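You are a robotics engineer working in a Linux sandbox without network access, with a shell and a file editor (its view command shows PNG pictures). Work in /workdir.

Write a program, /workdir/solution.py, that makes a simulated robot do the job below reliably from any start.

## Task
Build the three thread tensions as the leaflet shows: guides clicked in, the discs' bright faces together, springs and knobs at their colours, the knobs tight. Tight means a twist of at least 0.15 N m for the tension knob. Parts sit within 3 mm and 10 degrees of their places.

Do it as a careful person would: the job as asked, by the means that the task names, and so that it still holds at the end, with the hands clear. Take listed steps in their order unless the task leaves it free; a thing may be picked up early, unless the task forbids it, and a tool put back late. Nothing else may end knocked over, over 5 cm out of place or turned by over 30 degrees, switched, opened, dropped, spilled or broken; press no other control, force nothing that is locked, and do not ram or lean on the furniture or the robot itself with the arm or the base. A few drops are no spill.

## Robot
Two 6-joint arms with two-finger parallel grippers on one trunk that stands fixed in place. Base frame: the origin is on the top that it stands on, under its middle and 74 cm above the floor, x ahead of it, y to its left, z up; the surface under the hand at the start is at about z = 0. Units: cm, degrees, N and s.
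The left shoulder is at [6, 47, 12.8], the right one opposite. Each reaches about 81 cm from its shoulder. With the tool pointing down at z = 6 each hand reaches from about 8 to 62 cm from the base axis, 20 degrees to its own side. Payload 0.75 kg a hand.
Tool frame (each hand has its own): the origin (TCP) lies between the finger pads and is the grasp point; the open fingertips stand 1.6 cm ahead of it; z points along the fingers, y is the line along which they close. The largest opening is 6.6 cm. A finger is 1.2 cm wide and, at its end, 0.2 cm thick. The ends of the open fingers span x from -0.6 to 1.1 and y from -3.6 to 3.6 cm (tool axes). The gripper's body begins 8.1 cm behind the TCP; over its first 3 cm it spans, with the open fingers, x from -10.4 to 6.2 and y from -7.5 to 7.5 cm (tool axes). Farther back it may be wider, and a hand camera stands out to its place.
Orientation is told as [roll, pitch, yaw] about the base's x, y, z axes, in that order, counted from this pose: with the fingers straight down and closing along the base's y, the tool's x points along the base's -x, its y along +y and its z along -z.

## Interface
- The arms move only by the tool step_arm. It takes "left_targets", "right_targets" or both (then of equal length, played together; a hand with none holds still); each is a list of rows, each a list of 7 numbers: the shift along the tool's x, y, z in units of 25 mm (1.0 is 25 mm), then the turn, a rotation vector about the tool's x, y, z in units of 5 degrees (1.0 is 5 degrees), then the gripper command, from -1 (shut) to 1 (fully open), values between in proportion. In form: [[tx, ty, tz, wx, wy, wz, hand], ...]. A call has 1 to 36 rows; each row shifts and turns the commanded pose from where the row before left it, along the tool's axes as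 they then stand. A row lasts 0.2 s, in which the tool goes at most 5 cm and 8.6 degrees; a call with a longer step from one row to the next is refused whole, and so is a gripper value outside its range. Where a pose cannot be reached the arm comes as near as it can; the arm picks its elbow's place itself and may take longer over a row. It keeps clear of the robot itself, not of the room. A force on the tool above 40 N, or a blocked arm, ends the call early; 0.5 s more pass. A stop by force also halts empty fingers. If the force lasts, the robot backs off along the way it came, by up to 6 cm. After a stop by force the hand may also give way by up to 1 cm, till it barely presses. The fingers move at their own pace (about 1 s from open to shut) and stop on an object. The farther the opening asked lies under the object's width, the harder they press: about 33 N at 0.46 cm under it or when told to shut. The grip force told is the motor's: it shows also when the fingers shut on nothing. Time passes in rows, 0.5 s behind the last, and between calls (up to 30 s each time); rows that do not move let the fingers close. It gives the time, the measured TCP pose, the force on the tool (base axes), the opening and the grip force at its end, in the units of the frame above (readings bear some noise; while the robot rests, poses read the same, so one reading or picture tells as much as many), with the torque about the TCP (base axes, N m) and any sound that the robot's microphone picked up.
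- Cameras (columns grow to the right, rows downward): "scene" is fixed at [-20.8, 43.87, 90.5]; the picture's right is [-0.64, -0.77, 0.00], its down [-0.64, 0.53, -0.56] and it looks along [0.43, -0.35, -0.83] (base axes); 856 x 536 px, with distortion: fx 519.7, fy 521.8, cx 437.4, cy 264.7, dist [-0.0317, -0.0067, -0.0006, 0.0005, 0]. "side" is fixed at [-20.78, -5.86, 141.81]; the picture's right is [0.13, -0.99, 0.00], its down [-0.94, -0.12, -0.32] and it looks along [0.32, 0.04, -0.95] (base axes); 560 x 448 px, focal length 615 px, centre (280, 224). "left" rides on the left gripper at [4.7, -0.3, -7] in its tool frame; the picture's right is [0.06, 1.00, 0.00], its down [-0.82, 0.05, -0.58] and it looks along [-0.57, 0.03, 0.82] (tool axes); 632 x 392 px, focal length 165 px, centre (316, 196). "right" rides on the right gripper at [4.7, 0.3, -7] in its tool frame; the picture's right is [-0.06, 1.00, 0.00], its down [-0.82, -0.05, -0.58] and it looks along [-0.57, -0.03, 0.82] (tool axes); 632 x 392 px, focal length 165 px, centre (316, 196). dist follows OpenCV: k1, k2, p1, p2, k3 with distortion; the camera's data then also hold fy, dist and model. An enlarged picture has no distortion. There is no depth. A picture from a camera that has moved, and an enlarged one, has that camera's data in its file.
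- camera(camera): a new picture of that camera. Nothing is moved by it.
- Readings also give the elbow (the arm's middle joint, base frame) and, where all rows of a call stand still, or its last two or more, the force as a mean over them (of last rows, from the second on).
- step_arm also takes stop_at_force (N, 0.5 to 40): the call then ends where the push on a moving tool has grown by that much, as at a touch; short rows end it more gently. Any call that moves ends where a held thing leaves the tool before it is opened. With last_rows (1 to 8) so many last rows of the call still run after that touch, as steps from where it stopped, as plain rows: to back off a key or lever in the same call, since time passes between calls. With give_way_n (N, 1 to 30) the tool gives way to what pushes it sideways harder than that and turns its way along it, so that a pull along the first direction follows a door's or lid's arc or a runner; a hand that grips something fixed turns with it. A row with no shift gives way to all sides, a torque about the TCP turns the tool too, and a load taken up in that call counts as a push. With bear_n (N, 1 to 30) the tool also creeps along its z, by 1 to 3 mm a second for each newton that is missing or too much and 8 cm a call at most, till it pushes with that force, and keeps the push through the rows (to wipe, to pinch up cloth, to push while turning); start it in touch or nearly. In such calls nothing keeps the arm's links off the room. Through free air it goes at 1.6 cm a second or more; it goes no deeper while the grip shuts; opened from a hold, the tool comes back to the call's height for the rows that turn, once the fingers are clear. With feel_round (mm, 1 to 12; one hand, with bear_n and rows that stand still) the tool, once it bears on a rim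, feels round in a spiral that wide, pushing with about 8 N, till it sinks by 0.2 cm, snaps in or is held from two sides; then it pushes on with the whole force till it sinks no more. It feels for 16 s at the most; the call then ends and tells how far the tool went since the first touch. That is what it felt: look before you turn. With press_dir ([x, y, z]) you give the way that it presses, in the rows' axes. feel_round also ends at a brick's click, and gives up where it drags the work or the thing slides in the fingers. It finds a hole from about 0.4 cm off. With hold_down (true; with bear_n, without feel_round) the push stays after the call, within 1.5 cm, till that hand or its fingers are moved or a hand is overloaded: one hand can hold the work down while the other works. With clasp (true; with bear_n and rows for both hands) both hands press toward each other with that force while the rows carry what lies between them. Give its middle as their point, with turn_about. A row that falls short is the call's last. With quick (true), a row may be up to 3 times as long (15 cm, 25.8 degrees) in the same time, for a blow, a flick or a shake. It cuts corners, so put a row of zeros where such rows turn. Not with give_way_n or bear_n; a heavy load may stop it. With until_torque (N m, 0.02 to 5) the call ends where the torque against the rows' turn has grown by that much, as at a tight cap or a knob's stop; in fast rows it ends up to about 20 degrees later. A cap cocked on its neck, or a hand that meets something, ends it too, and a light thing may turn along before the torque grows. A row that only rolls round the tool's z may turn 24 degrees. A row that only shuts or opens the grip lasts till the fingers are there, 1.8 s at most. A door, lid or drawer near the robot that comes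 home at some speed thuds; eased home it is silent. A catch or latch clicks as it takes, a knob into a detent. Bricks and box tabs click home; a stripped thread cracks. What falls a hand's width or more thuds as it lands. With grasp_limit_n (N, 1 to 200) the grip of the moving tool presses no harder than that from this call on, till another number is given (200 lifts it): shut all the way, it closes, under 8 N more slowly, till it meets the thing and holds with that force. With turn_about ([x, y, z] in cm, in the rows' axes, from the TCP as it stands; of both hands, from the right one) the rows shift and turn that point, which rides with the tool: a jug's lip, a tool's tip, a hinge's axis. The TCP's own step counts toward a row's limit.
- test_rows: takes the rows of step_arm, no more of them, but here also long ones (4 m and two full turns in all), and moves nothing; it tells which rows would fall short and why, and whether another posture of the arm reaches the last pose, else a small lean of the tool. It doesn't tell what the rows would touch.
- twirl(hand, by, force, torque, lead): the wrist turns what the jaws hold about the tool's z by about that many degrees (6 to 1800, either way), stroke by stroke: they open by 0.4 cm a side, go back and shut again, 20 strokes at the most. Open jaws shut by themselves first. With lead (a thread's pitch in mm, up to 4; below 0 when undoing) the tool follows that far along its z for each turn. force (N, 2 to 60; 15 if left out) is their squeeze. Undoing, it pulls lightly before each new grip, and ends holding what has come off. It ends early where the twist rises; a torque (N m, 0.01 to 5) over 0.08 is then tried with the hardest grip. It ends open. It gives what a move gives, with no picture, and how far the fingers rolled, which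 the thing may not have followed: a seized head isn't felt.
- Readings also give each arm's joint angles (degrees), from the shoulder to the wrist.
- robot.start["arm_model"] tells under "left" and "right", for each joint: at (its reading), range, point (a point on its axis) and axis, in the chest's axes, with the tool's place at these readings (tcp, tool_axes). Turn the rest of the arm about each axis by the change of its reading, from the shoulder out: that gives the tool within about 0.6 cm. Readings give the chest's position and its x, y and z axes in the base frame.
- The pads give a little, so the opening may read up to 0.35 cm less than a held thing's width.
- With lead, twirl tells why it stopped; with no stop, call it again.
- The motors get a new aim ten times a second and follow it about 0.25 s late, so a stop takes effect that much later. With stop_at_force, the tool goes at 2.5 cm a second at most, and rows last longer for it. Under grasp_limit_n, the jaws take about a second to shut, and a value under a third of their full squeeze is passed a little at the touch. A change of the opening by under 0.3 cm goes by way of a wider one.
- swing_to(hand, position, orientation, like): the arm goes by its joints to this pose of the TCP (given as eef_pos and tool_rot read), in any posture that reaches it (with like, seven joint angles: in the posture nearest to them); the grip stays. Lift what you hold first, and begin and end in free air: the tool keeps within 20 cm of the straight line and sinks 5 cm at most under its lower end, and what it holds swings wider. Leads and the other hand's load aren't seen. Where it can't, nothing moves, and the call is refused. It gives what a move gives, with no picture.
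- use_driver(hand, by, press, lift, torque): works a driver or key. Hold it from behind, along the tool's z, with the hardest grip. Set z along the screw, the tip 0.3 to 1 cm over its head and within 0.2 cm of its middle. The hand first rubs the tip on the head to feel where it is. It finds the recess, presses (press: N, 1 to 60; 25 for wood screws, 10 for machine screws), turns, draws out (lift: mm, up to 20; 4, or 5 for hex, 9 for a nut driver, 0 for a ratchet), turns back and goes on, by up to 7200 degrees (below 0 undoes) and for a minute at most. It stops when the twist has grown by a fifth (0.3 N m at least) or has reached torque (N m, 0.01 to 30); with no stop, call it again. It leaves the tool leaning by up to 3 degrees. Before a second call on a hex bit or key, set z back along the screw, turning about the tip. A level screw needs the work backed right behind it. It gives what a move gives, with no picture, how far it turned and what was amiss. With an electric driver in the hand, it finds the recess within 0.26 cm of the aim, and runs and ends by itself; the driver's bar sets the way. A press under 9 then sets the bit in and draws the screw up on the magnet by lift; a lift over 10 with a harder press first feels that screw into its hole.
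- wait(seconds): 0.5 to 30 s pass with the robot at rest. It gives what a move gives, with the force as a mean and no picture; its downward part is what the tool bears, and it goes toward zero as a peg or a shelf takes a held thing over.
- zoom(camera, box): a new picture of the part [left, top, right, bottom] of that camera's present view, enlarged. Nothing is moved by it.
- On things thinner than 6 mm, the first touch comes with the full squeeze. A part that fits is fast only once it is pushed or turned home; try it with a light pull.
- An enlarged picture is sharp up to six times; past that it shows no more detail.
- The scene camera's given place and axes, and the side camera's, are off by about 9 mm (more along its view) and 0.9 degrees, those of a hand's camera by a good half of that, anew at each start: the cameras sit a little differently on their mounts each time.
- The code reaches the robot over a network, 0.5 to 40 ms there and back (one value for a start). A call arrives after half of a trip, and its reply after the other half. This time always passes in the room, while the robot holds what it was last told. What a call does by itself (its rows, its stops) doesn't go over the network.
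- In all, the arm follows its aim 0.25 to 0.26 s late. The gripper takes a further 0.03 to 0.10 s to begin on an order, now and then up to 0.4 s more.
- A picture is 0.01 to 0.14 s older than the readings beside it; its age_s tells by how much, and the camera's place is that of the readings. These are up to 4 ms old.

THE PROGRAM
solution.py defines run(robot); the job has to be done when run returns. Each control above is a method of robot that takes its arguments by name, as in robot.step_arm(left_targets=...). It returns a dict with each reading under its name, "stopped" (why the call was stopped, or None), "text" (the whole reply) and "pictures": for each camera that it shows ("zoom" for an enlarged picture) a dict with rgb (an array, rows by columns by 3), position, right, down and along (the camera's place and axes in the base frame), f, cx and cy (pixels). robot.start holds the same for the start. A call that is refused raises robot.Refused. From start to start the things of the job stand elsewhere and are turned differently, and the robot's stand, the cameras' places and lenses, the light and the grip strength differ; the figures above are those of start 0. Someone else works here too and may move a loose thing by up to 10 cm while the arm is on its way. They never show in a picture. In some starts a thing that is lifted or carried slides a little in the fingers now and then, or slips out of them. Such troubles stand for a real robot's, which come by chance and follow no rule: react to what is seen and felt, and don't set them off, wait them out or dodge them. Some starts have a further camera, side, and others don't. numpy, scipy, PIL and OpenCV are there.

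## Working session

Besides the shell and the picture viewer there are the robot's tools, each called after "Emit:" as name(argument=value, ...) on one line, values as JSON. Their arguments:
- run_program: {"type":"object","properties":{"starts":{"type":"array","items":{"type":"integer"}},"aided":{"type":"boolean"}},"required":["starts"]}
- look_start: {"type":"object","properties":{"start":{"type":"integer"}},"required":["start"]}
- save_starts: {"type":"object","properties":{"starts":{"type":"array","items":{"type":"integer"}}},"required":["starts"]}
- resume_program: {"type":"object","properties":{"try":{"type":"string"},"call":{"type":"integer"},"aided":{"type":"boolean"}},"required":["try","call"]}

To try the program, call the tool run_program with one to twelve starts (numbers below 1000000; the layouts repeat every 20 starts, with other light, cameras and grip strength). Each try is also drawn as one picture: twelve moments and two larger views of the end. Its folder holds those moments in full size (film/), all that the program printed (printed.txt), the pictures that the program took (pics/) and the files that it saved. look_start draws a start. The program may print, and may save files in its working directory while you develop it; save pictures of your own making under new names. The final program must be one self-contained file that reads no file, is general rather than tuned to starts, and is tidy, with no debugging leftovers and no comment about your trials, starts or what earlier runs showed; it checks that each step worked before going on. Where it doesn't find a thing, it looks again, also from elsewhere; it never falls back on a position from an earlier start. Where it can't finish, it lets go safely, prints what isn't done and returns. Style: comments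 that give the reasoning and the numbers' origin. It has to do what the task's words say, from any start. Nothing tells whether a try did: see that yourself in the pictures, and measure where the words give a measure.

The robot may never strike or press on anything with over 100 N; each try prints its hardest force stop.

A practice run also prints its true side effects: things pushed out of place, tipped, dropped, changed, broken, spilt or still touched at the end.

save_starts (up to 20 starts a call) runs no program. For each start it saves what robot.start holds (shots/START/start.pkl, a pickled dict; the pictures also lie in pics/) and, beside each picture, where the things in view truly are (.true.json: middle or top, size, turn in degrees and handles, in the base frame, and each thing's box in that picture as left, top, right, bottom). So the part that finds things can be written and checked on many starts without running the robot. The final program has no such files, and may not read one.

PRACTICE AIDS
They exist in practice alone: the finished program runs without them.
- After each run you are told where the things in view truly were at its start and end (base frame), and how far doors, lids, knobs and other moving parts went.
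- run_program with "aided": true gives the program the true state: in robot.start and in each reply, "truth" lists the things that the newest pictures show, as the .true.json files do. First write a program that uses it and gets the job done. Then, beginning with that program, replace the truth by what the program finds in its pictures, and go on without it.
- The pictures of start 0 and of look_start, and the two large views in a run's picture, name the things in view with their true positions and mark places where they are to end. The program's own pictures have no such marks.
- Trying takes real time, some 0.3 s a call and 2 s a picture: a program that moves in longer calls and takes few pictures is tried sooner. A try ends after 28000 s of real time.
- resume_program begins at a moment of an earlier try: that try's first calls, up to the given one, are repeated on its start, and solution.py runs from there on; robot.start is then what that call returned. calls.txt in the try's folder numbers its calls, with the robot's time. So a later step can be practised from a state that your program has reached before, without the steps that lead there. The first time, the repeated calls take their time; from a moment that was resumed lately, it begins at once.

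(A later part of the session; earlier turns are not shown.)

```bash
cd /workdir && cat dev/src/00_head.py dev/src/10_geom.py dev/src/20_view.py dev/src/35_room.py
```

```text
"""Builds the three thread tensions of the leaflet.

The order is the leaflet's: guides, discs bright face up, discs bright face down, spring
seats, springs, knobs.  The arms are read some degrees off and stick in their joints, so
nothing is done by the readings alone: each hand finds its own pose from the print on the
plate and the edges of the mat, measures every part before and after it grips it, and
looks at the result before it goes on.

Units are cm and radians.  Poses are 4x4 matrices in the board's frame: its origin lies on
the table under the middle post, x points to the leaflet, y to the yellow post and z up.
The sizes of the kit and of the fingers were measured in enlarged camera pictures.
"""
import contextlib
import copy
import functools
import itertools

import cv2
import numpy as np
from scipy.spatial.transform import Rotation

DEG = np.pi / 180
EX, EY, EZ = np.eye(3)

# ---------------------------------------------------------------------------- the kit
MAT_Z, MAT_X, MAT_Y = 1.3, (-7.8, 21.39), 30.6      # the blue mat: top, span, half width
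RIM = 0.4                                           # bare wood round the mat
PLATE_Z, PLATE_X, PLATE_Y = 3.97, (-4.2, 5.3), 10.8
PLATE = np.eye(4)                                   # it stands loose; this follows its pose
FOOT, FOOT_Z = 0.6, 2.6                             # the dark foot round the plate
LEAFLET_X = 21.5                                    # the leaflet stands right behind the mat
POST_Y = {"yellow": 7.0, "green": 0.0, "red": -7.0}
POST_TOP, BOSS_TOP, SLOT_X = 8.2, 4.3, 3.8
RING_RADII, LABEL_X, LABEL_HALF = (1.503, 1.884), (-3.487, -2.31), 2.984
COLUMNS = (16.0, 21.8, 27.6)                        # |y| of the places where parts are kept
HOLDER_X, HOLDER_HALF, HOLDER_TOP = -4.2, 1.05, 2.34
PEGS = {"disc": [(x, y) for x in (-3.7, 2.8) for y in COLUMNS],
        "seat": [(9.3, y) for y in COLUMNS], "spring": [(9.3, -y) for y in COLUMNS]}
PEG_Z = 2.1                                         # the height at which a peg holds its part
RGB = {"red": (195, 68, 66), "green": (76, 142, 88), "yellow": (220, 195, 80),
       "white": (226, 224, 214), "mat": (100, 118, 133), "wood": (195, 163, 112)}

# ---------------------------------------------------------------------------- the hand
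TIP_Z = 1.6                     # the fingers end this far ahead of the TCP
TIP_X = (-0.2, 0.82)            # their ends span this much of the tool's x
TIP_THICK = 0.15
FLARE = (0.14, 0.175, 0.49)     # per cm from its end a finger grows to -x, +x and outward
FULL_OPENING = 6.6


class Setback(Exception):
    """A step did not work out; the hand is safe and the step may be tried anew."""


# ============================================================================ geometry
def unit(v):
    return v / (np.linalg.norm(v, axis=-1, keepdims=True) + 1e-12)


def turn(rotvec):
    return cv2.Rodrigues(np.asarray(rotvec, float))[0]


def rotvec_of(R):
    return Rotation.from_matrix(R).as_rotvec()


def angle_between(a, b):
    return np.arccos(np.clip(unit(a) @ unit(b), -1, 1))


def angle_about(axis, a, b):
    """The signed angle from a to b, seen along a unit axis."""
    return np.arctan2(np.linalg.det([axis, a, b]), a @ b - (a @ axis) * (b @ axis))


def wrapped(angle):
    return (angle + np.pi) % (2 * np.pi) - np.pi


def swing(a, b):
    """The shortest rotation that takes direction a to direction b."""
    axis = np.cross(a, b)
    if np.linalg.norm(axis) < 1e-9:
        axis = np.cross(a, EX if abs(unit(a)[0]) < 0.9 else EY)
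    return turn(unit(axis) * angle_between(a, b))


def heading(angle):
    return np.stack([np.cos(angle), np.sin(angle), np.zeros_like(angle, float)], -1)


def pose(R=np.eye(3), p=(0, 0, 0)):
    T = np.eye(4)
    T[:3, :3], T[:3, 3] = R, p
    return T


def inverse(T):
    return pose(T[:3, :3].T, -T[:3, :3].T @ T[:3, 3])


def placed(T, points):
    return np.asarray(points, float) @ T[:3, :3].T + T[:3, 3]


def shifted(T, shift):
    return pose(T[:3, :3], T[:3, 3] + shift)


def raised(T, height):
    return pose(T[:3, :3], T[:3, 3] + height * EZ)


def nudged(T, step):
    """T shifted by step[:3] and turned by step[3:] about its own origin."""
    return pose(turn(step[3:]) @ T[:3, :3], T[:3, 3] + step[:3])


def gap(A, B):
    """The step with nudged(A, step) == B."""
    return np.r_[B[:3, 3] - A[:3, 3], rotvec_of(B[:3, :3] @ A[:3, :3].T)]


def lever(r):
    """Maps a step about one origin to the same motion about an origin r further on."""
    L = np.eye(6)
    L[:3, 3:] = np.cross(np.eye(3), r).T
    return L


def both(R):
    """Turns the shift and the rotation of a step into other axes."""
    return np.kron(np.eye(2), R)


def circle(radius, z, count=48):
    return radius * heading(np.arange(count) * 2 * np.pi / count) + z * EZ


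# ============================================================================ pictures
def camera_pose(picture):
    axes = np.array([picture["right"], picture["down"], picture["along"]]).T
    return pose(Rotation.from_matrix(axes).as_matrix(), picture["position"])


def chroma(rgb):
    """Red against green and yellow against blue; shade changes them little."""
    r, g, b = np.moveaxis(np.asarray(rgb, np.float32), -1, 0)
    return np.stack([r - g, (r + g) / 2 - b], -1) / (r + g + b + 15)[..., None]


def sample(image, pixels):
    """Interpolates an image at an (n, m, 2) array of pixels; zero outside."""
    pixels = np.clip(pixels, -9, 9999).astype(np.float32)
    return cv2.remap(image, pixels[..., 0], pixels[..., 1], cv2.INTER_LINEAR)


class View:
    """A picture of a hand camera, with the poses of the camera and the tool."""

    def __init__(self, picture, balance, camera, tool, opening):
        rgb = np.asarray(picture["rgb"])
        # A burnt-out white has lost its cast, so it must not be balanced.
        burnt = np.clip((rgb.min(2, keepdims=True) - 215.0) / 40, 0, 1)
        self.rgb = (rgb * (burnt + (1 - burnt) * balance)).astype(np.float32)
        self.layers = {}
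        self.f = picture["f"]
        self.centre = np.array([picture["cx"], picture["cy"]]) - 0.5
        self.size = np.array(self.rgb.shape[1::-1])
        self.camera, self.tool, self.opening = camera, tool, opening

    @property
    def eye(self):
        return self.camera[:3, 3]

    def depth(self, points):
        return (points - self.eye) @ self.camera[:3, 2]

    def scale(self, point):
        """Pixels per cm."""
        return self.f / max(self.depth(point), 3)

    def pixels(self, points):
        local = (points - self.eye) @ self.camera[:3, :3]
        return self.centre + self.f * local[..., :2] / np.maximum(local[..., 2:], 1e-3)

    def rays(self, pixels):
        flat = (np.asarray(pixels, float) - self.centre) / self.f
        return flat @ self.camera[:3, :2].T + self.camera[:3, 2]

    def on_level(self, pixels, z):
        rays = self.rays(pixels)
        return self.eye + rays * (z - self.eye[2]) / np.minimum(rays[..., 2:], -1e-3)

    def shows(self, points, margin=3):
        pixels = self.pixels(points)
        return ((pixels > margin) & (pixels < self.size - 1 - margin)).all(-1)

    def normals(self, points, along, outward):
        """Unit normals, in the picture, of edges in space."""
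        pixels = self.pixels(points)
        t = unit(self.pixels(points + 0.01 * along) - pixels)
        n = np.c_[-t[:, 1], t[:, 0]]
        side = ((self.pixels(points + 0.01 * outward) - pixels) * n).sum(1)
        return n * np.sign(side)[:, None]

    def slopes(self, points, normals):
        """Pixels that each point moves along its normal per cm that it moves in space."""
        flat = (self.pixels(points) - self.centre) / self.f
        local = np.c_[normals, -(normals * flat).sum(1)]
        return self.f / self.depth(points)[:, None] * local @ self.camera[:3, :3].T

    def profiles(self, points, normals, reach):
        steps = np.arange(-reach, reach + 1)[None, :, None]
        return sample(self.rgb, self.pixels(points)[:, None] + steps * normals[:, None])

    def edge_field(self, blur):
        """Each pixel's edge as a vector at twice its normal's angle, of length 1 if distinct."""
        if blur not in self.layers:
            logs = np.log(cv2.GaussianBlur(self.rgb, (0, 0), 0.8) + 20)
            gy, gx = np.gradient(logs, axis=(0, 1))
            tensor = np.dstack([(gx * gx - gy * gy).sum(2), 2 * (gx * gy).sum(2),
                                (gx * gx + gy * gy).sum(2)])
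            tensor = cv2.GaussianBlur(tensor, (0, 0), blur)
            self.layers[blur] = tensor[..., :2] / (tensor[..., 2:] + 0.025 ** 2)   # grain of wood
        return self.layers[blur]

    def mask(self, colour):
        """1 where the picture has a part's colour.  Chrome is grey, unlike mat and wood."""
        if colour not in self.layers:
            rgb = cv2.GaussianBlur(self.rgb, (0, 0), 0.8)
            (red, yellow), light = np.moveaxis(chroma(rgb), -1, 0), rgb.mean(2)
            dark = light < 0.5 * np.clip(np.percentile(light, 75), 110, 170)
            grey = (abs(yellow - 0.03) < 0.055) & (abs(red - yellow / 2) < 0.04) & ~dark
            masks = {"red": (red > 0.17) & (yellow < red),
                     "green": (red < -0.08) & (yellow > -0.015),
                     "yellow": yellow > np.interp(red, (0.025, 0.07, 0.2), (0.135, 0.21, 0.34)),
                     "dark": dark & (abs(yellow) < 0.1) & (abs(red) < 0.08),
                     # Wood and mat blend into a thin grey line where they meet.
                     "bright": cv2.morphologyEx(np.uint8(grey), cv2.MORPH_OPEN, np.ones((3, 3)))}
            self.layers.update({name: mask.astype(np.float32) for name, mask in masks.items()})
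        return self.layers[colour]

    def behind_fingers(self, points, margin=0.04):
        """Whether the line of sight to each point passes through one of the finger wedges."""
        back = inverse(self.tool)
        eye, points = placed(back, self.eye), placed(back, points)
        hidden = np.zeros(points.shape[:-1], bool)
        for side in (1, -1):
            faces = np.array([[0, 0, 1], [0, -side, 0], [-1, 0, FLARE[0]], [1, 0, FLARE[1]],
                              [0, side, FLARE[2]]])
            corner = np.array([[0, 0, TIP_Z], [0, side * self.opening / 2, 0],
                               [TIP_X[0], 0, TIP_Z], [TIP_X[1], 0, TIP_Z],
                               [0, side * (self.opening / 2 + TIP_THICK), TIP_Z]])
            room = (faces * (corner - eye)).sum(1) + margin
            rate = (points - eye) @ faces.T + 1e-9
            enter = np.where(rate < 0, room / rate, 0).max(-1)
            leave = np.minimum(np.where(rate > 0, room / rate, 1).min(-1), 1)
            hidden |= enter < leave
        return hidden


def crossing(profiles, merit, half):
    """Where each profile passes from one colour to the other, at its place of best merit.

    Returns which profiles have such a place, and its distance from their middle in pixels.
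    """
    reach = merit.shape[1] // 2
    merit = merit * (1 - 0.5 * (np.arange(-reach, reach + 1) / (reach + 1)) ** 2)
    best, rows = merit.argmax(1), np.arange(len(merit))
    piece = profiles[rows[:, None], best[:, None] + np.arange(2 * half + 1)]
    span = piece[:, :1] - piece[:, -1:]
    inner = ((piece - piece[:, -1:]) * span).sum(2) / ((span * span).sum(2) + 1e-6)
    return merit[rows, best] > 0, best - reach - half + inner.clip(-0.2, 1.2).sum(1) - 0.5


def steepness(profiles, half):
    end = profiles.shape[1] - half
    return np.linalg.norm(profiles[:, half + 1:end + 1] - profiles[:, half - 1:end - 1], axis=2)


def straight_edge(a, b, outward, count, margin):
    a, b = np.array(a, float), np.array(b, float)
    return [np.r_[a + (b - a) * t, unit(b - a), outward]
            for t in np.linspace(margin, 1 - margin, count)]


def board_edges():
    """Rows of point, direction, outward direction, inner chroma and outer chroma."""
    rows = []

    def add(edge, inner, outer):
        rows.extend(np.r_[e, chroma(RGB[inner]), chroma(RGB[outer])] for e in edge)

    def add_box(xs, ys, z, counts, margins, inner, outer):
        for x, y, side in zip(xs, ys, (-1, 1)):
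            add(straight_edge((x, ys[0], z), (x, ys[1], z), side * EX, counts[0], margins[0])
                + straight_edge((xs[0], y, z), (xs[1], y, z), side * EY, counts[1], margins[1]),
                inner, outer)

    ends = np.array([-1, 1])
    for colour, y in POST_Y.items():
        for radius, side in zip(RING_RADII, ends):
            add([np.r_[radius * e + (0, y, PLATE_Z), np.cross(EZ, e), side * e]
                 for e in circle(1, 0, 24)], colour, "white")
        add_box(LABEL_X, y + LABEL_HALF * ends, PLATE_Z, (14, 4), (0.03, 0.2), colour, "white")
    add_box(MAT_X, MAT_Y * ends, MAT_Z, (60, 30), (0.02, 0.03), "mat", "wood")
    for y in COLUMNS:
        add_box(HOLDER_X + HOLDER_HALF * ends, HOLDER_HALF * ends - y, HOLDER_TOP, (4, 4),
                (0.22, 0.22), "wood", "mat")
    return np.array(rows)


BOARD_EDGES = board_edges()
PRINTED = BOARD_EDGES[:, 2] == PLATE_Z


def board_marks(view, reach, which=slice(None)):
    """Points on the board's colour edges, their normals and where the picture has them."""
    edges = BOARD_EDGES.copy()
    edges[PRINTED, :3] = placed(PLATE, edges[PRINTED, :3])
    edges[PRINTED, 3:9] = edges[PRINTED, 3:9] @ both(PLATE[:3, :3]).T
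    edges = edges[which][view.shows(edges[which, :3])]
    if not len(edges):
        return edges[:, :3], edges[:, :2], edges[:, 0]
    points, inner, outer = edges[:, :3], edges[:, None, 9:11], edges[:, None, 11:13]
    # Where the camera sees a holder's side, wood meets blue at the foot of that side.
    facing = ((view.eye - points) * edges[:, 6:9]).sum(1) > 0
    points[(points[:, 2] == HOLDER_TOP) & facing, 2] = MAT_Z
    normals = view.normals(points, edges[:, 3:6], edges[:, 6:9])
    half = 2 if view.f < 200 else 3         # a printed ring is 4 pixels wide unenlarged
    profiles = view.profiles(points, normals, reach + half)
    before, after = profiles[:, :-2 * half], profiles[:, 2 * half:]
    misfit = ((chroma(before) - inner) ** 2 + (chroma(after) - outer) ** 2).sum(2)
    fits = (misfit < 0.3 * ((inner - outer) ** 2).sum(2))
    fits &= np.minimum(before.max(2), after.max(2)) > 60        # darker ones are fingers
    found, offsets = crossing(profiles, fits * (steepness(profiles, half) - 8), half)
    return points[found], normals[found], offsets[found]


def finger_marks(view, reach):
    """As board_marks, for the outline of the two dark fingertips, in the tool's frame."""
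    edges = []
    for side in (1, -1):
        far, near = (np.array([x, side * view.opening / 2, TIP_Z]) for x in TIP_X)
        back = near + side * TIP_THICK * EY
        edges += straight_edge(near, far, EZ - side * EY, 10, 0.15)
        edges += straight_edge(far, far + (-2 * FLARE[0], 0, -2), -side * EY, 10, 0.08)
        edges += straight_edge(back, back + (2 * FLARE[1], 2 * side * FLARE[2], -2), EX, 10, 0.08)
    edges = np.array(edges)
    points, half = edges[:, :3], 3
    normals = view.normals(points, edges[:, 3:6], edges[:, 6:9])
    profiles = view.profiles(points, normals, reach + half)
    light = profiles.max(2)
    fits = light[:, 2 * half:] > 1.5 * light[:, :-2 * half] + 10
    found, offsets = crossing(profiles, fits * steepness(profiles, half), half)
    found &= view.shows(points, 8)
    return points[found], normals[found], offsets[found]


def locate_camera(view, marks, doubt, least):
    """Moves view.camera till the marks lie on their edges; doubt is its covariance so far.

    Returns the information matrix of the fit, or None (and leaves the camera where it was)
    unless at least `least` marks, and most of those found, agree to a pixel.
    """
    start, stiffness = view.camera, np.linalg.inv(doubt)
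    # Three standard deviations in pixels, for things some 12 cm away.
    spread = np.sqrt(doubt.diagonal())
    reach = int(np.clip(3 * view.f * (spread[:3].max() / 12 + spread[3:].max()), 6, 60))
    while True:
        points, normals, offsets = marks(view, reach)
        if len(points) < least:
            break
        seen = view.pixels(points) + offsets[:, None] * normals
        for _ in range(5):
            miss = ((view.pixels(points) - seen) * normals).sum(1)
            slopes = view.slopes(points, normals)
            J = np.c_[-slopes, np.cross(slopes, points - view.eye)]
            weight = 3 / (1 + (miss / max(0.5, reach / 6)) ** 2)    # an edge is good to 0.6 px
            information = J.T @ (J * weight[:, None])
            pull = J.T @ (weight * miss) + stiffness @ gap(start, view.camera)
            view.camera = nudged(view.camera, -np.linalg.solve(information + stiffness, pull))
        if reach == 3:
            if (abs(miss) < 1.2).sum() >= max(least, 0.7 * len(miss)):
                return information
            break
        reach = max(3, int(reach * 0.6))
    view.camera = start
    return None


def plate_pose(view, guess):
    """The plate's pose on the mat, given a guess that is good to a cm; None if it is not there."""
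    if guess is None:
        return None
    view = copy.copy(view)
    locate_camera(view, functools.partial(board_marks, which=~PRINTED),
                  np.diag(np.repeat([0.1, 0.3 * DEG], 3)) ** 2, 30)
    by_mat, view.camera = view.camera, PLATE @ inverse(guess) @ view.camera
    sliding = np.diag([0.25, 0.25, 1e-4, 1e-5, 1e-5, 0.9 * DEG]) ** 2
    if locate_camera(view, functools.partial(board_marks, which=PRINTED), sliding, 50) is None:
        return None
    return by_mat @ inverse(view.camera) @ PLATE


def level_grid(half, cell, z):
    ticks = np.arange(-half, half + cell / 2, cell)
    return np.stack(np.meshgrid(ticks, ticks, [z], indexing="ij"), -1)[:, :, 0]


def white_balance(picture):
    """Gains that undo a camera's cast: the bluest of the table is the mat, of known colour."""
    rgb = cv2.GaussianBlur(np.asarray(picture["rgb"], np.float32), (0, 0), 1.5)
    rgb = rgb[:len(rgb) * 2 // 5].reshape(-1, 3)            # the rest shows the fingers
    rgb = rgb[(rgb.max(1) > 70) & (rgb.max(1) < 240)]
    yellow = chroma(rgb)[:, 1]
    gains = RGB["mat"] / np.median(rgb[yellow < np.percentile(yellow, 5) + 0.03], axis=0)
    return gains / gains.prod() ** (1 / 3)


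def spot_board(view):
    """A rough pose of the board in the view's frame, or None: a white plate on a blue mat."""
    grid = level_grid(60, 0.5, PLATE_Z) + view.eye * (1, 1, 0)
    plan = sample(cv2.GaussianBlur(view.rgb, (0, 0), 0.7), view.pixels(grid))
    seen = view.shows(grid) & ~view.behind_fingers(grid, 0.1)
    blue = seen & (chroma(plan)[..., 1] < -0.035) & (plan.max(2) > 50)
    if not blue.any():
        return None
    light = seen & (plan.max(2) > 1.1 * np.median(plan[blue][:, 2])) & ~blue
    white = light * np.where(chroma(plan)[..., 1] < 0.08, 1, 0.5)       # its print counts half

    def share(image, region):
        """How much of what is seen of the region the image fills; 60% of it should be seen."""
        filled, visible = (cv2.matchTemplate(np.float32(layer), np.float32(region / region.sum()),
                                             cv2.TM_CCORR) for layer in (image, seen))
        return filled / np.maximum(visible, 0.6)

    patch = level_grid(15, 0.5, 0)
    best, found = 1.6, None                 # 2 is a perfect match; the plate gets 1.8 or more
    for yaw in np.arange(-88, 90, 4) * DEG:                     # its print faces the robot
        x, y, _ = np.moveaxis(patch @ turn(yaw * EZ), -1, 0)
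        outside = np.max([PLATE_X[0] - x, x - PLATE_X[1], abs(y) - PLATE_Y], 0)
        match = share(blue, (outside > 1.5) & (outside < 3)) + share(white, outside < 0)
        i, j = np.unravel_index(match.argmax(), match.shape)
        if match[i, j] > best:
            middle = grid[i + len(patch) // 2, j + len(patch) // 2]
            best, found = match[i, j], pose(turn(yaw * EZ), middle * (1, 1, 0))
    return found


# ============================================================================ the room
# Rows of x from, x to, y from, y to and top: the board, the plate and the guides' holders.
BLOCKS = np.array(
    [[MAT_X[0] - RIM, MAT_X[1] + RIM, -MAT_Y - RIM, MAT_Y + RIM, MAT_Z],
     [PLATE_X[0] - FOOT, PLATE_X[1] + FOOT, -PLATE_Y - FOOT, PLATE_Y + FOOT, FOOT_Z],
     [PLATE_X[0], PLATE_X[1], -PLATE_Y, PLATE_Y, PLATE_Z]]
    + [[HOLDER_X - HOLDER_HALF, HOLDER_X + HOLDER_HALF, -y - HOLDER_HALF, -y + HOLDER_HALF,
        HOLDER_TOP] for y in COLUMNS])


def beside_blocks(points):
    """How far each point lies outside each block, seen from above."""
    from_plate = (points[..., :2] - PLATE[:2, 3]) @ PLATE[:2, :2]
    x, y = (np.where(BLOCKS[:, 4] >= FOOT_Z, from_plate[..., i, None], points[..., i, None])
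            for i in (0, 1))
    return np.max([BLOCKS[:, 0] - x, x - BLOCKS[:, 1], BLOCKS[:, 2] - y, y - BLOCKS[:, 3]], 0)


def ground(points):
    """The height of the surface under each point."""
    return ((beside_blocks(points) < 0) * BLOCKS[:, 4]).max(-1)


def posts():
    return placed(PLATE, np.outer(list(POST_Y.values()), EY))


def hand_points(*openings):
    """Points on the hand's surface in the tool's frame, and the room that each should have."""
    points = [(TIP_X[0] - FLARE[0] * d + u * (TIP_X[1] - TIP_X[0] + (FLARE[0] + FLARE[1]) * d),
               side * (opening / 2 + v * (TIP_THICK + FLARE[2] * d)), TIP_Z - d)
              for opening in openings for d in (0, 0.5, 1, 1.7, 2.5, 3.5, 4.5, 6, 7.5, 9)
              for u in (0, 0.5, 1) for v in (0, 1) for side in (1, -1)]
    # The gripper's body and the wrist, as the robot's description gives them.
    points += itertools.product(np.linspace(-10.4, 6.2, 8), np.linspace(-7.5, 7.5, 7), [-8.1])
    points += itertools.product(np.linspace(-10.4, 6.2, 5), np.linspace(-7.5, 7.5, 5), [-12])
    points = np.vstack([points, circle(5, -17, 8), circle(5, -22, 8)])
    return points, np.clip(0.15 * (TIP_Z - points[:, 2]) - 0.05, -0.05, 0.6)


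def clearance(tools, hand, pillars):
    """The room that the hand has to spare at each pose: to the surfaces, and to the things.

    Things are given as pillars: rows of x, y, radius and top.
    """
    points, wanted = hand
    tools = np.asarray(tools)
    points = points @ np.swapaxes(tools[..., :3, :3], -1, -2) + tools[..., None, :3, 3]
    z = points[..., 2:]
    blocks = np.maximum(beside_blocks(points), z - BLOCKS[:, 4]).min(-1)
    beside = np.hypot(points[..., :1] - pillars[:, 0], points[..., 1:2] - pillars[:, 1])
    things = np.maximum(beside - pillars[:, 2], z - pillars[:, 3]).min(-1)
    leaflet = LEAFLET_X + 0.3 * points[..., 2] - points[..., 0]     # it leans back more than that
    return np.array([(np.minimum(blocks, z[..., 0]) - wanted).min(-1),
                     (np.minimum(things, leaflet) - wanted).min(-1)])


def behind_blocks(point, sight, margin):
    """Whether a block stands on the line from a point to point + sight."""
    line = point + sight * np.linspace(0.04, 0.5, 40)[:, None]
    return (line[:, 2] < ground(line) + margin).any()


def hidden(point, sight, pillars):
    """As behind_blocks, for all things."""
    line = point + sight * np.linspace(0.04, 1, 40)[:, None]
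    x, y, radius, top = pillars[np.hypot(*(pillars[:, :2] - point[:2]).T) > 1.2].T
    beside = np.hypot(line[:, :1] - x, line[:, 1:2] - y) - radius
    return (np.maximum(beside, line[:, 2:] - top) < 0.6).any() or behind_blocks(point, sight, 0.3)


def robot_pillars(base):
    """The camera pole and the two arms' feet, for this pose of the robot's base."""
    rows = np.array([[0, 0, 5.2, 3.8], [0, 0, 3.7, 10.5], [0, 0, 2.2, 200]]
                    + [[6, y, r, top] for y in (47, -47) for r, top in ((11.5, 0.8), (7.5, 16))])
    rows[:, :2] = placed(base, rows[:, :3] * (1, 1, 0))[:, :2]
    return rows
```

```bash
cd /workdir && cat dev/src/37_parts.py
```

```text
# ============================================================================ the parts
def slab(profile, thickness):
    """A piece of a guide: half of its broad side as (x, z) corners, mirrored and extruded."""
    return np.array([(a * x, b * thickness / 2, z) for x, z in profile
                     for a in (1, -1) for b in (1, -1)])


class Kind:
    """A kind of part.  Its frame lies in its middle, with z up when it is built in.

    pieces are convex bodies, rings are circles on its faces (middle, normal, radius), and
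    `filled` is the least share of its silhouette that has its colour.
    """

    def __init__(self, name, colour, pieces, rings, half, filled):
        self.name, self.colour, self.filled = name, colour, filled
        self.pieces, self.rings = pieces, rings
        self.corners = np.vstack(pieces)
        self.radius, self.half = self.corners[:, 0].max(), half
        if len(pieces) == 1:        # the outline leaves out the chamfers on which the part rests
            self.corners = np.vstack([circle(self.radius, z, 12) for z in (-half, half)])

    def __str__(self):
        return f"{self.colour} {self.name}"

    def alike(self, T):
        """The poses that cannot be told from T."""
        spins = np.arange(0, 360, 180 if self.name == "guide" else 15) * DEG
        flips = (0, np.pi) if self.name in ("spring", "seat") and T[2, 2] < 0.5 else (0,)
        return [T @ pose(turn(flip * EX) @ turn(spin * EZ)) for flip in flips for spin in spins]


def turned_part(name, colour, profile, rings, half, filled):
    """A round part from (radius, z) pairs; a ring lies on the face on its side of the middle."""
    return Kind(name, colour, [np.vstack([circle(r, z, 32) for r, z in profile])],
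                [(z * EZ, np.sign(z) * EZ, r) for r, z in rings], half, filled)


GUIDE = Kind("guide", "bright",
             [slab([(0.38, -1.45), (0.38, -0.6)], 0.47), slab([(0.69, -0.6), (0.69, -0.18)], 0.8),
              slab([(0.69, -0.18), (0.69, 1.04), (0.57, 1.33), (0.28, 1.45)], 0.5)],
             [(np.array([0, side * 0.27, 0.8]), side * EY, 0.18) for side in (1, -1)], 1.45, 0.2)
# The six discs are alike; they are told apart by the face that is up.
BRIGHT_DISC = turned_part("disc", "bright", [(1.3, -0.11), (1.3, 0)], [(0.4, 0.18)], 0.15, 0.3)
DARK_DISC = turned_part("disc", "dark", [(1.3, -0.02), (1.3, 0.13)], [(0.41, 0.12)], 0.15, 0.6)
SEAT = turned_part("seat", "dark", [(1, -0.3), (1, 0.32)], [(0.42, 0.42), (0.42, -0.42)], 0.4, 0.6)
SPRINGS = {colour: turned_part("spring", colour, [(0.68, -0.7), (0.68, 0.71)],
                               [(0.545, 0.75), (0.545, -0.75)], 0.75, 0.35) for colour in POST_Y}
KNOBS = {colour: turned_part("knob", colour, [(1.48, -0.98), (1.39, 0.96)],
                             [(1.365, 0.97), (0.9, 1.0), (1.42, -1.0), (0.28, -1.05)], 1.1, 0.27)
         for colour in POST_Y}
BOSS = turned_part("boss", "bright", [(1.1, PLATE_Z), (1.1, BOSS_TOP)], [], 0, -1)
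KINDS = [*KNOBS.values(), *SPRINGS.values(), DARK_DISC, SEAT, BRIGHT_DISC, GUIDE]


def outline(view, kind, T, count=60):
    """Points on the edges that the part shows, in its own frame, and their normals in view."""
    hulls = []
    for piece in kind.pieces:
        pixels = view.pixels(placed(T, piece))
        order = cv2.convexHull(pixels.astype(np.float32), returnPoints=False)[:, 0]
        order = np.r_[order, order[0]]
        sides = np.diff(pixels[order], axis=0)
        hulls.append((piece[order], pixels[order], unit(sides[:, ::-1] * (1, -1)),
                      np.r_[0, np.linalg.norm(sides, axis=1).cumsum()]))
    spacing = max(hull[3][-1] for hull in hulls) / count
    points, normals = [], []
    for corners, _, outward, lengths in hulls:
        at = np.arange(spacing / 2, lengths[-1], spacing)
        on_hull = np.stack([np.interp(at, lengths, c) for c in corners.T], 1)
        pixels, free = view.pixels(placed(T, on_hull)), np.ones(len(at), bool)
        for other, other_pixels, other_outward, _ in hulls:
            if other is not corners:
                free &= ((pixels[:, None] - other_pixels[1:]) * other_outward).sum(2).max(1) > 0
        points.append(on_hull[free])
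        normals.append(outward[np.searchsorted(lengths, at) - 1][free])
    for middle, normal, radius in kind.rings:
        if unit(view.eye - placed(T, middle)) @ T[:3, :3] @ normal > 0.3:
            spokes = circle(1, 0, int(0.4 * count * radius / kind.radius)) @ swing(EZ, normal).T
            points.append(middle + radius * spokes)
            normals.append(view.normals(placed(T, points[-1]),
                                        np.cross(normal, spokes) @ T[:3, :3].T,
                                        spokes @ T[:3, :3].T))
    return np.vstack(points), np.vstack(normals)


def edge_agreement(view, points, normals, blur):
    """1 where the picture has an edge across a point's normal, 0 on plain or hidden ground."""
    field = sample(view.edge_field(blur), view.pixels(points).reshape(-1, len(normals), 2))
    doubled = np.c_[normals[:, 0] ** 2 - normals[:, 1] ** 2, 2 * normals.prod(1)]
    return (field * doubled).sum(2).reshape(points.shape[:-1])


def in_sight(view, points):
    sunk = points[:, 2] <= ground(points) - 0.1
    return view.shows(points) & ~view.behind_fingers(points, -0.03) & ~sunk


def likeness(views, kind, T, any_colour=False):
    """How much of the part's outline the views show at this pose; 0 if the colour is wrong."""
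    agreement, filled = [], []
    for view in views:
        points, normals = outline(view, kind, T)
        seen = in_sight(view, placed(T, points))
        if seen.mean() > 0.4:
            agreement.append(edge_agreement(view, placed(T, points), normals, 1)[seen].mean())
            inside = placed(T, points[seen] * np.linspace(0.5, 0.9, 5)[:, None, None])
            filled.append(sample(view.mask(kind.colour), view.pixels(inside)).mean())
    if not agreement:
        return 0.0
    # A dark face may have a grey sheen from one side, and a knob's underside is white.
    filled = {BRIGHT_DISC: min, GUIDE: np.mean}.get(kind, max)(filled)
    upturned = kind.name == "knob" and T[2, 2] < -0.9
    return np.mean(agreement) if any_colour or filled > kind.filled / (1 + 2 * upturned) else 0.0


def spill(view, kind, T):
    """How much of a band round the part's silhouette has the part's colour."""
    hull = cv2.convexHull(view.pixels(placed(T, kind.pieces[0])).round().astype(np.int32))
    outside = cv2.fillConvexPoly(np.ones(view.size[::-1], np.uint8), hull, 0)
    distance = cv2.distanceTransform(outside, cv2.DIST_L2, 3) / view.scale(T[:3, 3])
    band = abs(distance - 0.12) < 0.07
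    return view.mask(kind.colour)[band].sum() / max(band.sum(), 1)


def fit_pose(views, kind, T, spread, reaches=(0.2, 0.12, 0.07)):
    """Draws the outline onto the pictures' edges, looking ever less far (reaches, in cm).

    spread is the doubt about T: six standard deviations, or their covariance.
    """
    start = T
    stiffness = np.linalg.inv(np.diag(np.square(spread)) if np.ndim(spread) == 1 else spread)
    for reach in reaches:
        marks = []
        for view in views:
            points, normals = outline(view, kind, T)
            seen = in_sight(view, placed(T, points))
            if seen.sum() < 10:
                continue
            points, normals = points[seen], normals[seen]
            pixels = max(2, int(round(reach * view.scale(T[:3, 3]))))
            profiles = np.log(view.profiles(placed(T, points), normals, pixels + 2) + 20)
            contrast = steepness(profiles, 2)
            found, offsets = crossing(profiles, np.tanh(4 * contrast) - 0.25, 2)
            at = view.pixels(placed(T, points)) + offsets[:, None] * normals
            marks.append((view, points[found], normals[found], at[found], pixels))
        for _ in range(4):
            information, pull = stiffness.copy(), stiffness @ gap(start, T)
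            for view, points, normals, at, pixels in marks:
                points = placed(T, points)
                miss = ((view.pixels(points) - at) * normals).sum(1)
                slopes = view.slopes(points, normals)
                J = np.c_[slopes, np.cross(points - T[:3, 3], slopes)]
                weight = 0.3 / (1 + (miss / max(1, pixels / 3)) ** 2)
                information += J.T @ (J * weight[:, None])
                pull += J.T @ (weight * miss)
            T = nudged(T, -np.linalg.solve(information, pull))
    return T


def resting_ways(kind):
    """The orientations in which a part of this kind may be found."""
    if kind is GUIDE:       # standing, or lying on its collar and the end of its head
        return [turn(yaw * DEG * EZ) @ turn(tilt * DEG * EX)
                for tilt, span in ((0, 180), (96, 360)) for yaw in range(0, span, 15)]
    # On its side, or leaning on the edge of the board.
    tilts = {"knob": (30, 60, 90), "spring": (90,), "seat": (25, 90), "disc": (25,)}[kind.name]
    ways = [turn(yaw * DEG * EZ) @ turn(tilt * DEG * EX)
            for tilt in tilts for yaw in range(0, 360, 20)]
    return [np.eye(3)] + ways + [turn(np.pi * EX)] * (kind.name == "knob")


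def homes(kind):
    """The poses on the pegs and in the holders where such parts are kept."""
    if kind is GUIDE:
        return [pose(turn(np.pi / 2 * EZ), (HOLDER_X, -y, 1.5 + kind.half)) for y in COLUMNS]
    return [pose(p=(x, y, PEG_Z + kind.half)) for x, y in PEGS.get(kind.name, ())]


def rest_height(kind, R, spots):
    """The height of a part's middle when it is lowered onto the ground at each spot."""
    corners = kind.corners @ R.T
    lower = corners[np.argsort(corners[:, 2])[:len(corners) // 2]]
    corners = np.vstack([corners, lower.mean(0)])           # it may lie across an edge
    return (ground(spots[..., None, :] + corners) - corners[:, 2]).max(-1)


class Part:
    """A part that has been seen, and how well the pictures bore that out."""

    def __init__(self, kind, T, likeness=1.0):
        self.kind, self.pose, self.likeness = kind, T, likeness

    @property
    def place(self):
        return self.pose[:3, 3]

    @property
    def upright(self):
        return self.pose[2, 2] > np.cos(10 * DEG)

    @property
    def on_plate(self):
        return beside_blocks(self.place)[1] < 0.7

    @property
    def at_home(self):
        misses = [abs(self.place - T[:3, 3]).max() for T in homes(self.kind)]
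        return self.upright and min(misses, default=9) < 0.4

    @property
    def credible(self):
        """Whether enough of the outline was seen.

        A guide mirrors the table, so half its outline is all that it shows; on the plate,
        whose print has edges of its own, it must show more.  A lying spring's has gaps.
        """
        if self.kind is GUIDE:
            return self.likeness > (0.53 if self.on_plate else 0.33)
        return self.likeness > (0.42 if self.kind.name == "spring" and not self.upright else 0.6)

    def pillars(self):
        """The part as an obstacle: rows of x, y, radius and top."""
        if self.kind is GUIDE:
            spots = [(x, 0, z) for x in (-0.35, 0.35) for z in (-0.4, 0.3, 1.1)] + [(0, 0, -1.1)]
            return [(x, y, 0.4, z + 0.35) for x, y, z in placed(self.pose, spots)]
        corners = self.kind.corners @ self.pose[:3, :3].T
        return [(*self.place[:2], np.hypot(*corners.T[:2]).max(),
                 self.place[2] + corners[:, 2].max())]


def apart(points, others):
    """The distance, seen from above, from each point to the nearest of the others."""
    others = np.reshape(others, (-1, 3))
    return np.linalg.norm(points[..., None, :2] - others[:, :2], axis=-1).min(-1, initial=999)


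def search(views, kind, places, radius, taken=()):
    """The likeliest such part at rest within `radius` of the places, off the taken ones."""
    spots = (level_grid(4, 0.15, 0) + np.mean(places, axis=0)).reshape(-1, 3)
    spots = spots[(apart(spots, places) < radius) & (apart(spots, taken) > 0.9)
                  & (apart(spots, posts()) > kind.radius)]
    guesses = []
    for R in resting_ways(kind) if len(spots) else []:
        spots[:, 2] = rest_height(kind, R, spots)
        T, merit = pose(R, spots.mean(0)), np.zeros(len(spots))
        for view in views:
            points, normals = outline(view, kind, T, 30)
            blur = max(1, round(0.07 * view.scale(T[:3, 3])))
            merit += edge_agreement(view, spots[:, None] + points @ R.T, normals, blur).mean(1)
            core = view.pixels(spots[:, None] + 0.6 * points[::4] @ R.T)
            merit += 0.3 * sample(view.mask(kind.colour), core).mean(1)
        would_fall = spots[:, 2] > ground(spots) + np.hypot(kind.radius, kind.half)
        merit[would_fall] = -9
        guesses.append((merit.max(), pose(R, spots[merit.argmax()])))
    guesses = [T for _, T in sorted(guesses[1:], key=lambda guess: -guess[0])[:4] + guesses[:1]]
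    kept = [T for T in homes(kind)
            if apart(T[:3, 3], places) < radius + 0.5 and apart(T[:3, 3], taken) > 0.9]
    best, found = 0, Part(kind, np.eye(4), 0)
    for count, T in enumerate(kept + guesses):
        # A part that stands or lies flat has its height and tilt from the ground.
        flat = abs(T[2, 2]) < 0.15 or abs(T[2, 2]) > 0.98
        T = fit_pose(views, kind, T, (0.3, 0.3, 0.02, 0.01, 0.01, 0.3) if flat else (0.3,) * 6)
        part = Part(kind, T, likeness(views, kind, T) - (0 if flat else 0.05))
        # From one side, a part on its peg looks much like one on the mat behind the peg.
        merit = part.credible + part.likeness + 0.2 * (count < len(kept) and part.at_home)
        if merit > best:
            best, found = merit, part
    return found


def parts_in(view, wanted, fixtures):
    """The parts of the wanted kinds that a view shows outside the given pillars."""
    def strike_out(image, points):
        hull = cv2.convexHull(view.pixels(points).clip(-3000, 3000).astype(np.int32))
        cv2.fillConvexPoly(image, hull, 0)
        cv2.polylines(image, [hull], True, 0, 5)

    # Only what has edges near it can be a part; plain grey is the plate or the robot.
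    unexplained = np.float32(np.linalg.norm(view.edge_field(1), axis=2) > 0.5)
    unexplained = cv2.dilate(unexplained, np.ones((7, 7)))
    for x, y, radius, top in fixtures:
        if top > MAT_Z:
            heights = ground(np.r_[x, y]), min(top, 16)
            strike_out(unexplained, np.vstack([circle(radius, z, 16) for z in heights]) + (x, y, 0))
    found = []
    for colour in (*POST_Y, "dark", "bright"):
        kinds, mask = [kind for kind in wanted if kind.colour == colour], view.mask(colour).copy()
        if colour in POST_Y:        # its ring and its label on the plate
            printed = PRINTED & (abs(BOARD_EDGES[:, 1] - POST_Y[colour]) < 3.5)
            for piece in (BOARD_EDGES[:, 0] > -2, BOARD_EDGES[:, 0] < -2):
                strike_out(mask, placed(PLATE, BOARD_EDGES[printed & piece, :3]))
        for _ in range(150 if kinds else 0):        # patch by patch, the largest first
            share = cv2.GaussianBlur(mask * unexplained, (0, 0), 7)
            _, most, _, pixel = cv2.minMaxLoc(share)
            if most < 0.2:
                break
            # The part is somewhere on the line of sight, where that passes close over the ground.
            ray = np.array([view.on_level(pixel, z) for z in np.arange(6.6, 0, -0.3)])
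            height = np.minimum.accumulate(ray[:, 2] - ground(ray))
            ray = ray[(height > -1.3) & (height < 2 * max(kind.half for kind in kinds) + 0.3)]
            part = None
            if (len(ray) and view.depth(ray[0]) < 45 and ray[0, 0] < LEAFLET_X
                    and not view.behind_fingers(ray[0], 0.15)):
                taken = [part.place for part in found]
                part = max((search([view], kind, ray, 1.0, taken) for kind in kinds),
                           key=lambda part: part.credible + part.likeness)
            if (part and part.credible
                    and not behind_blocks(part.place, view.eye - part.place, -0.3)):
                found.append(part)
                strike_out(unexplained, placed(part.pose, 1.05 * part.kind.corners))
            cv2.circle(mask, pixel, 20, 0, -1)
    return found
```

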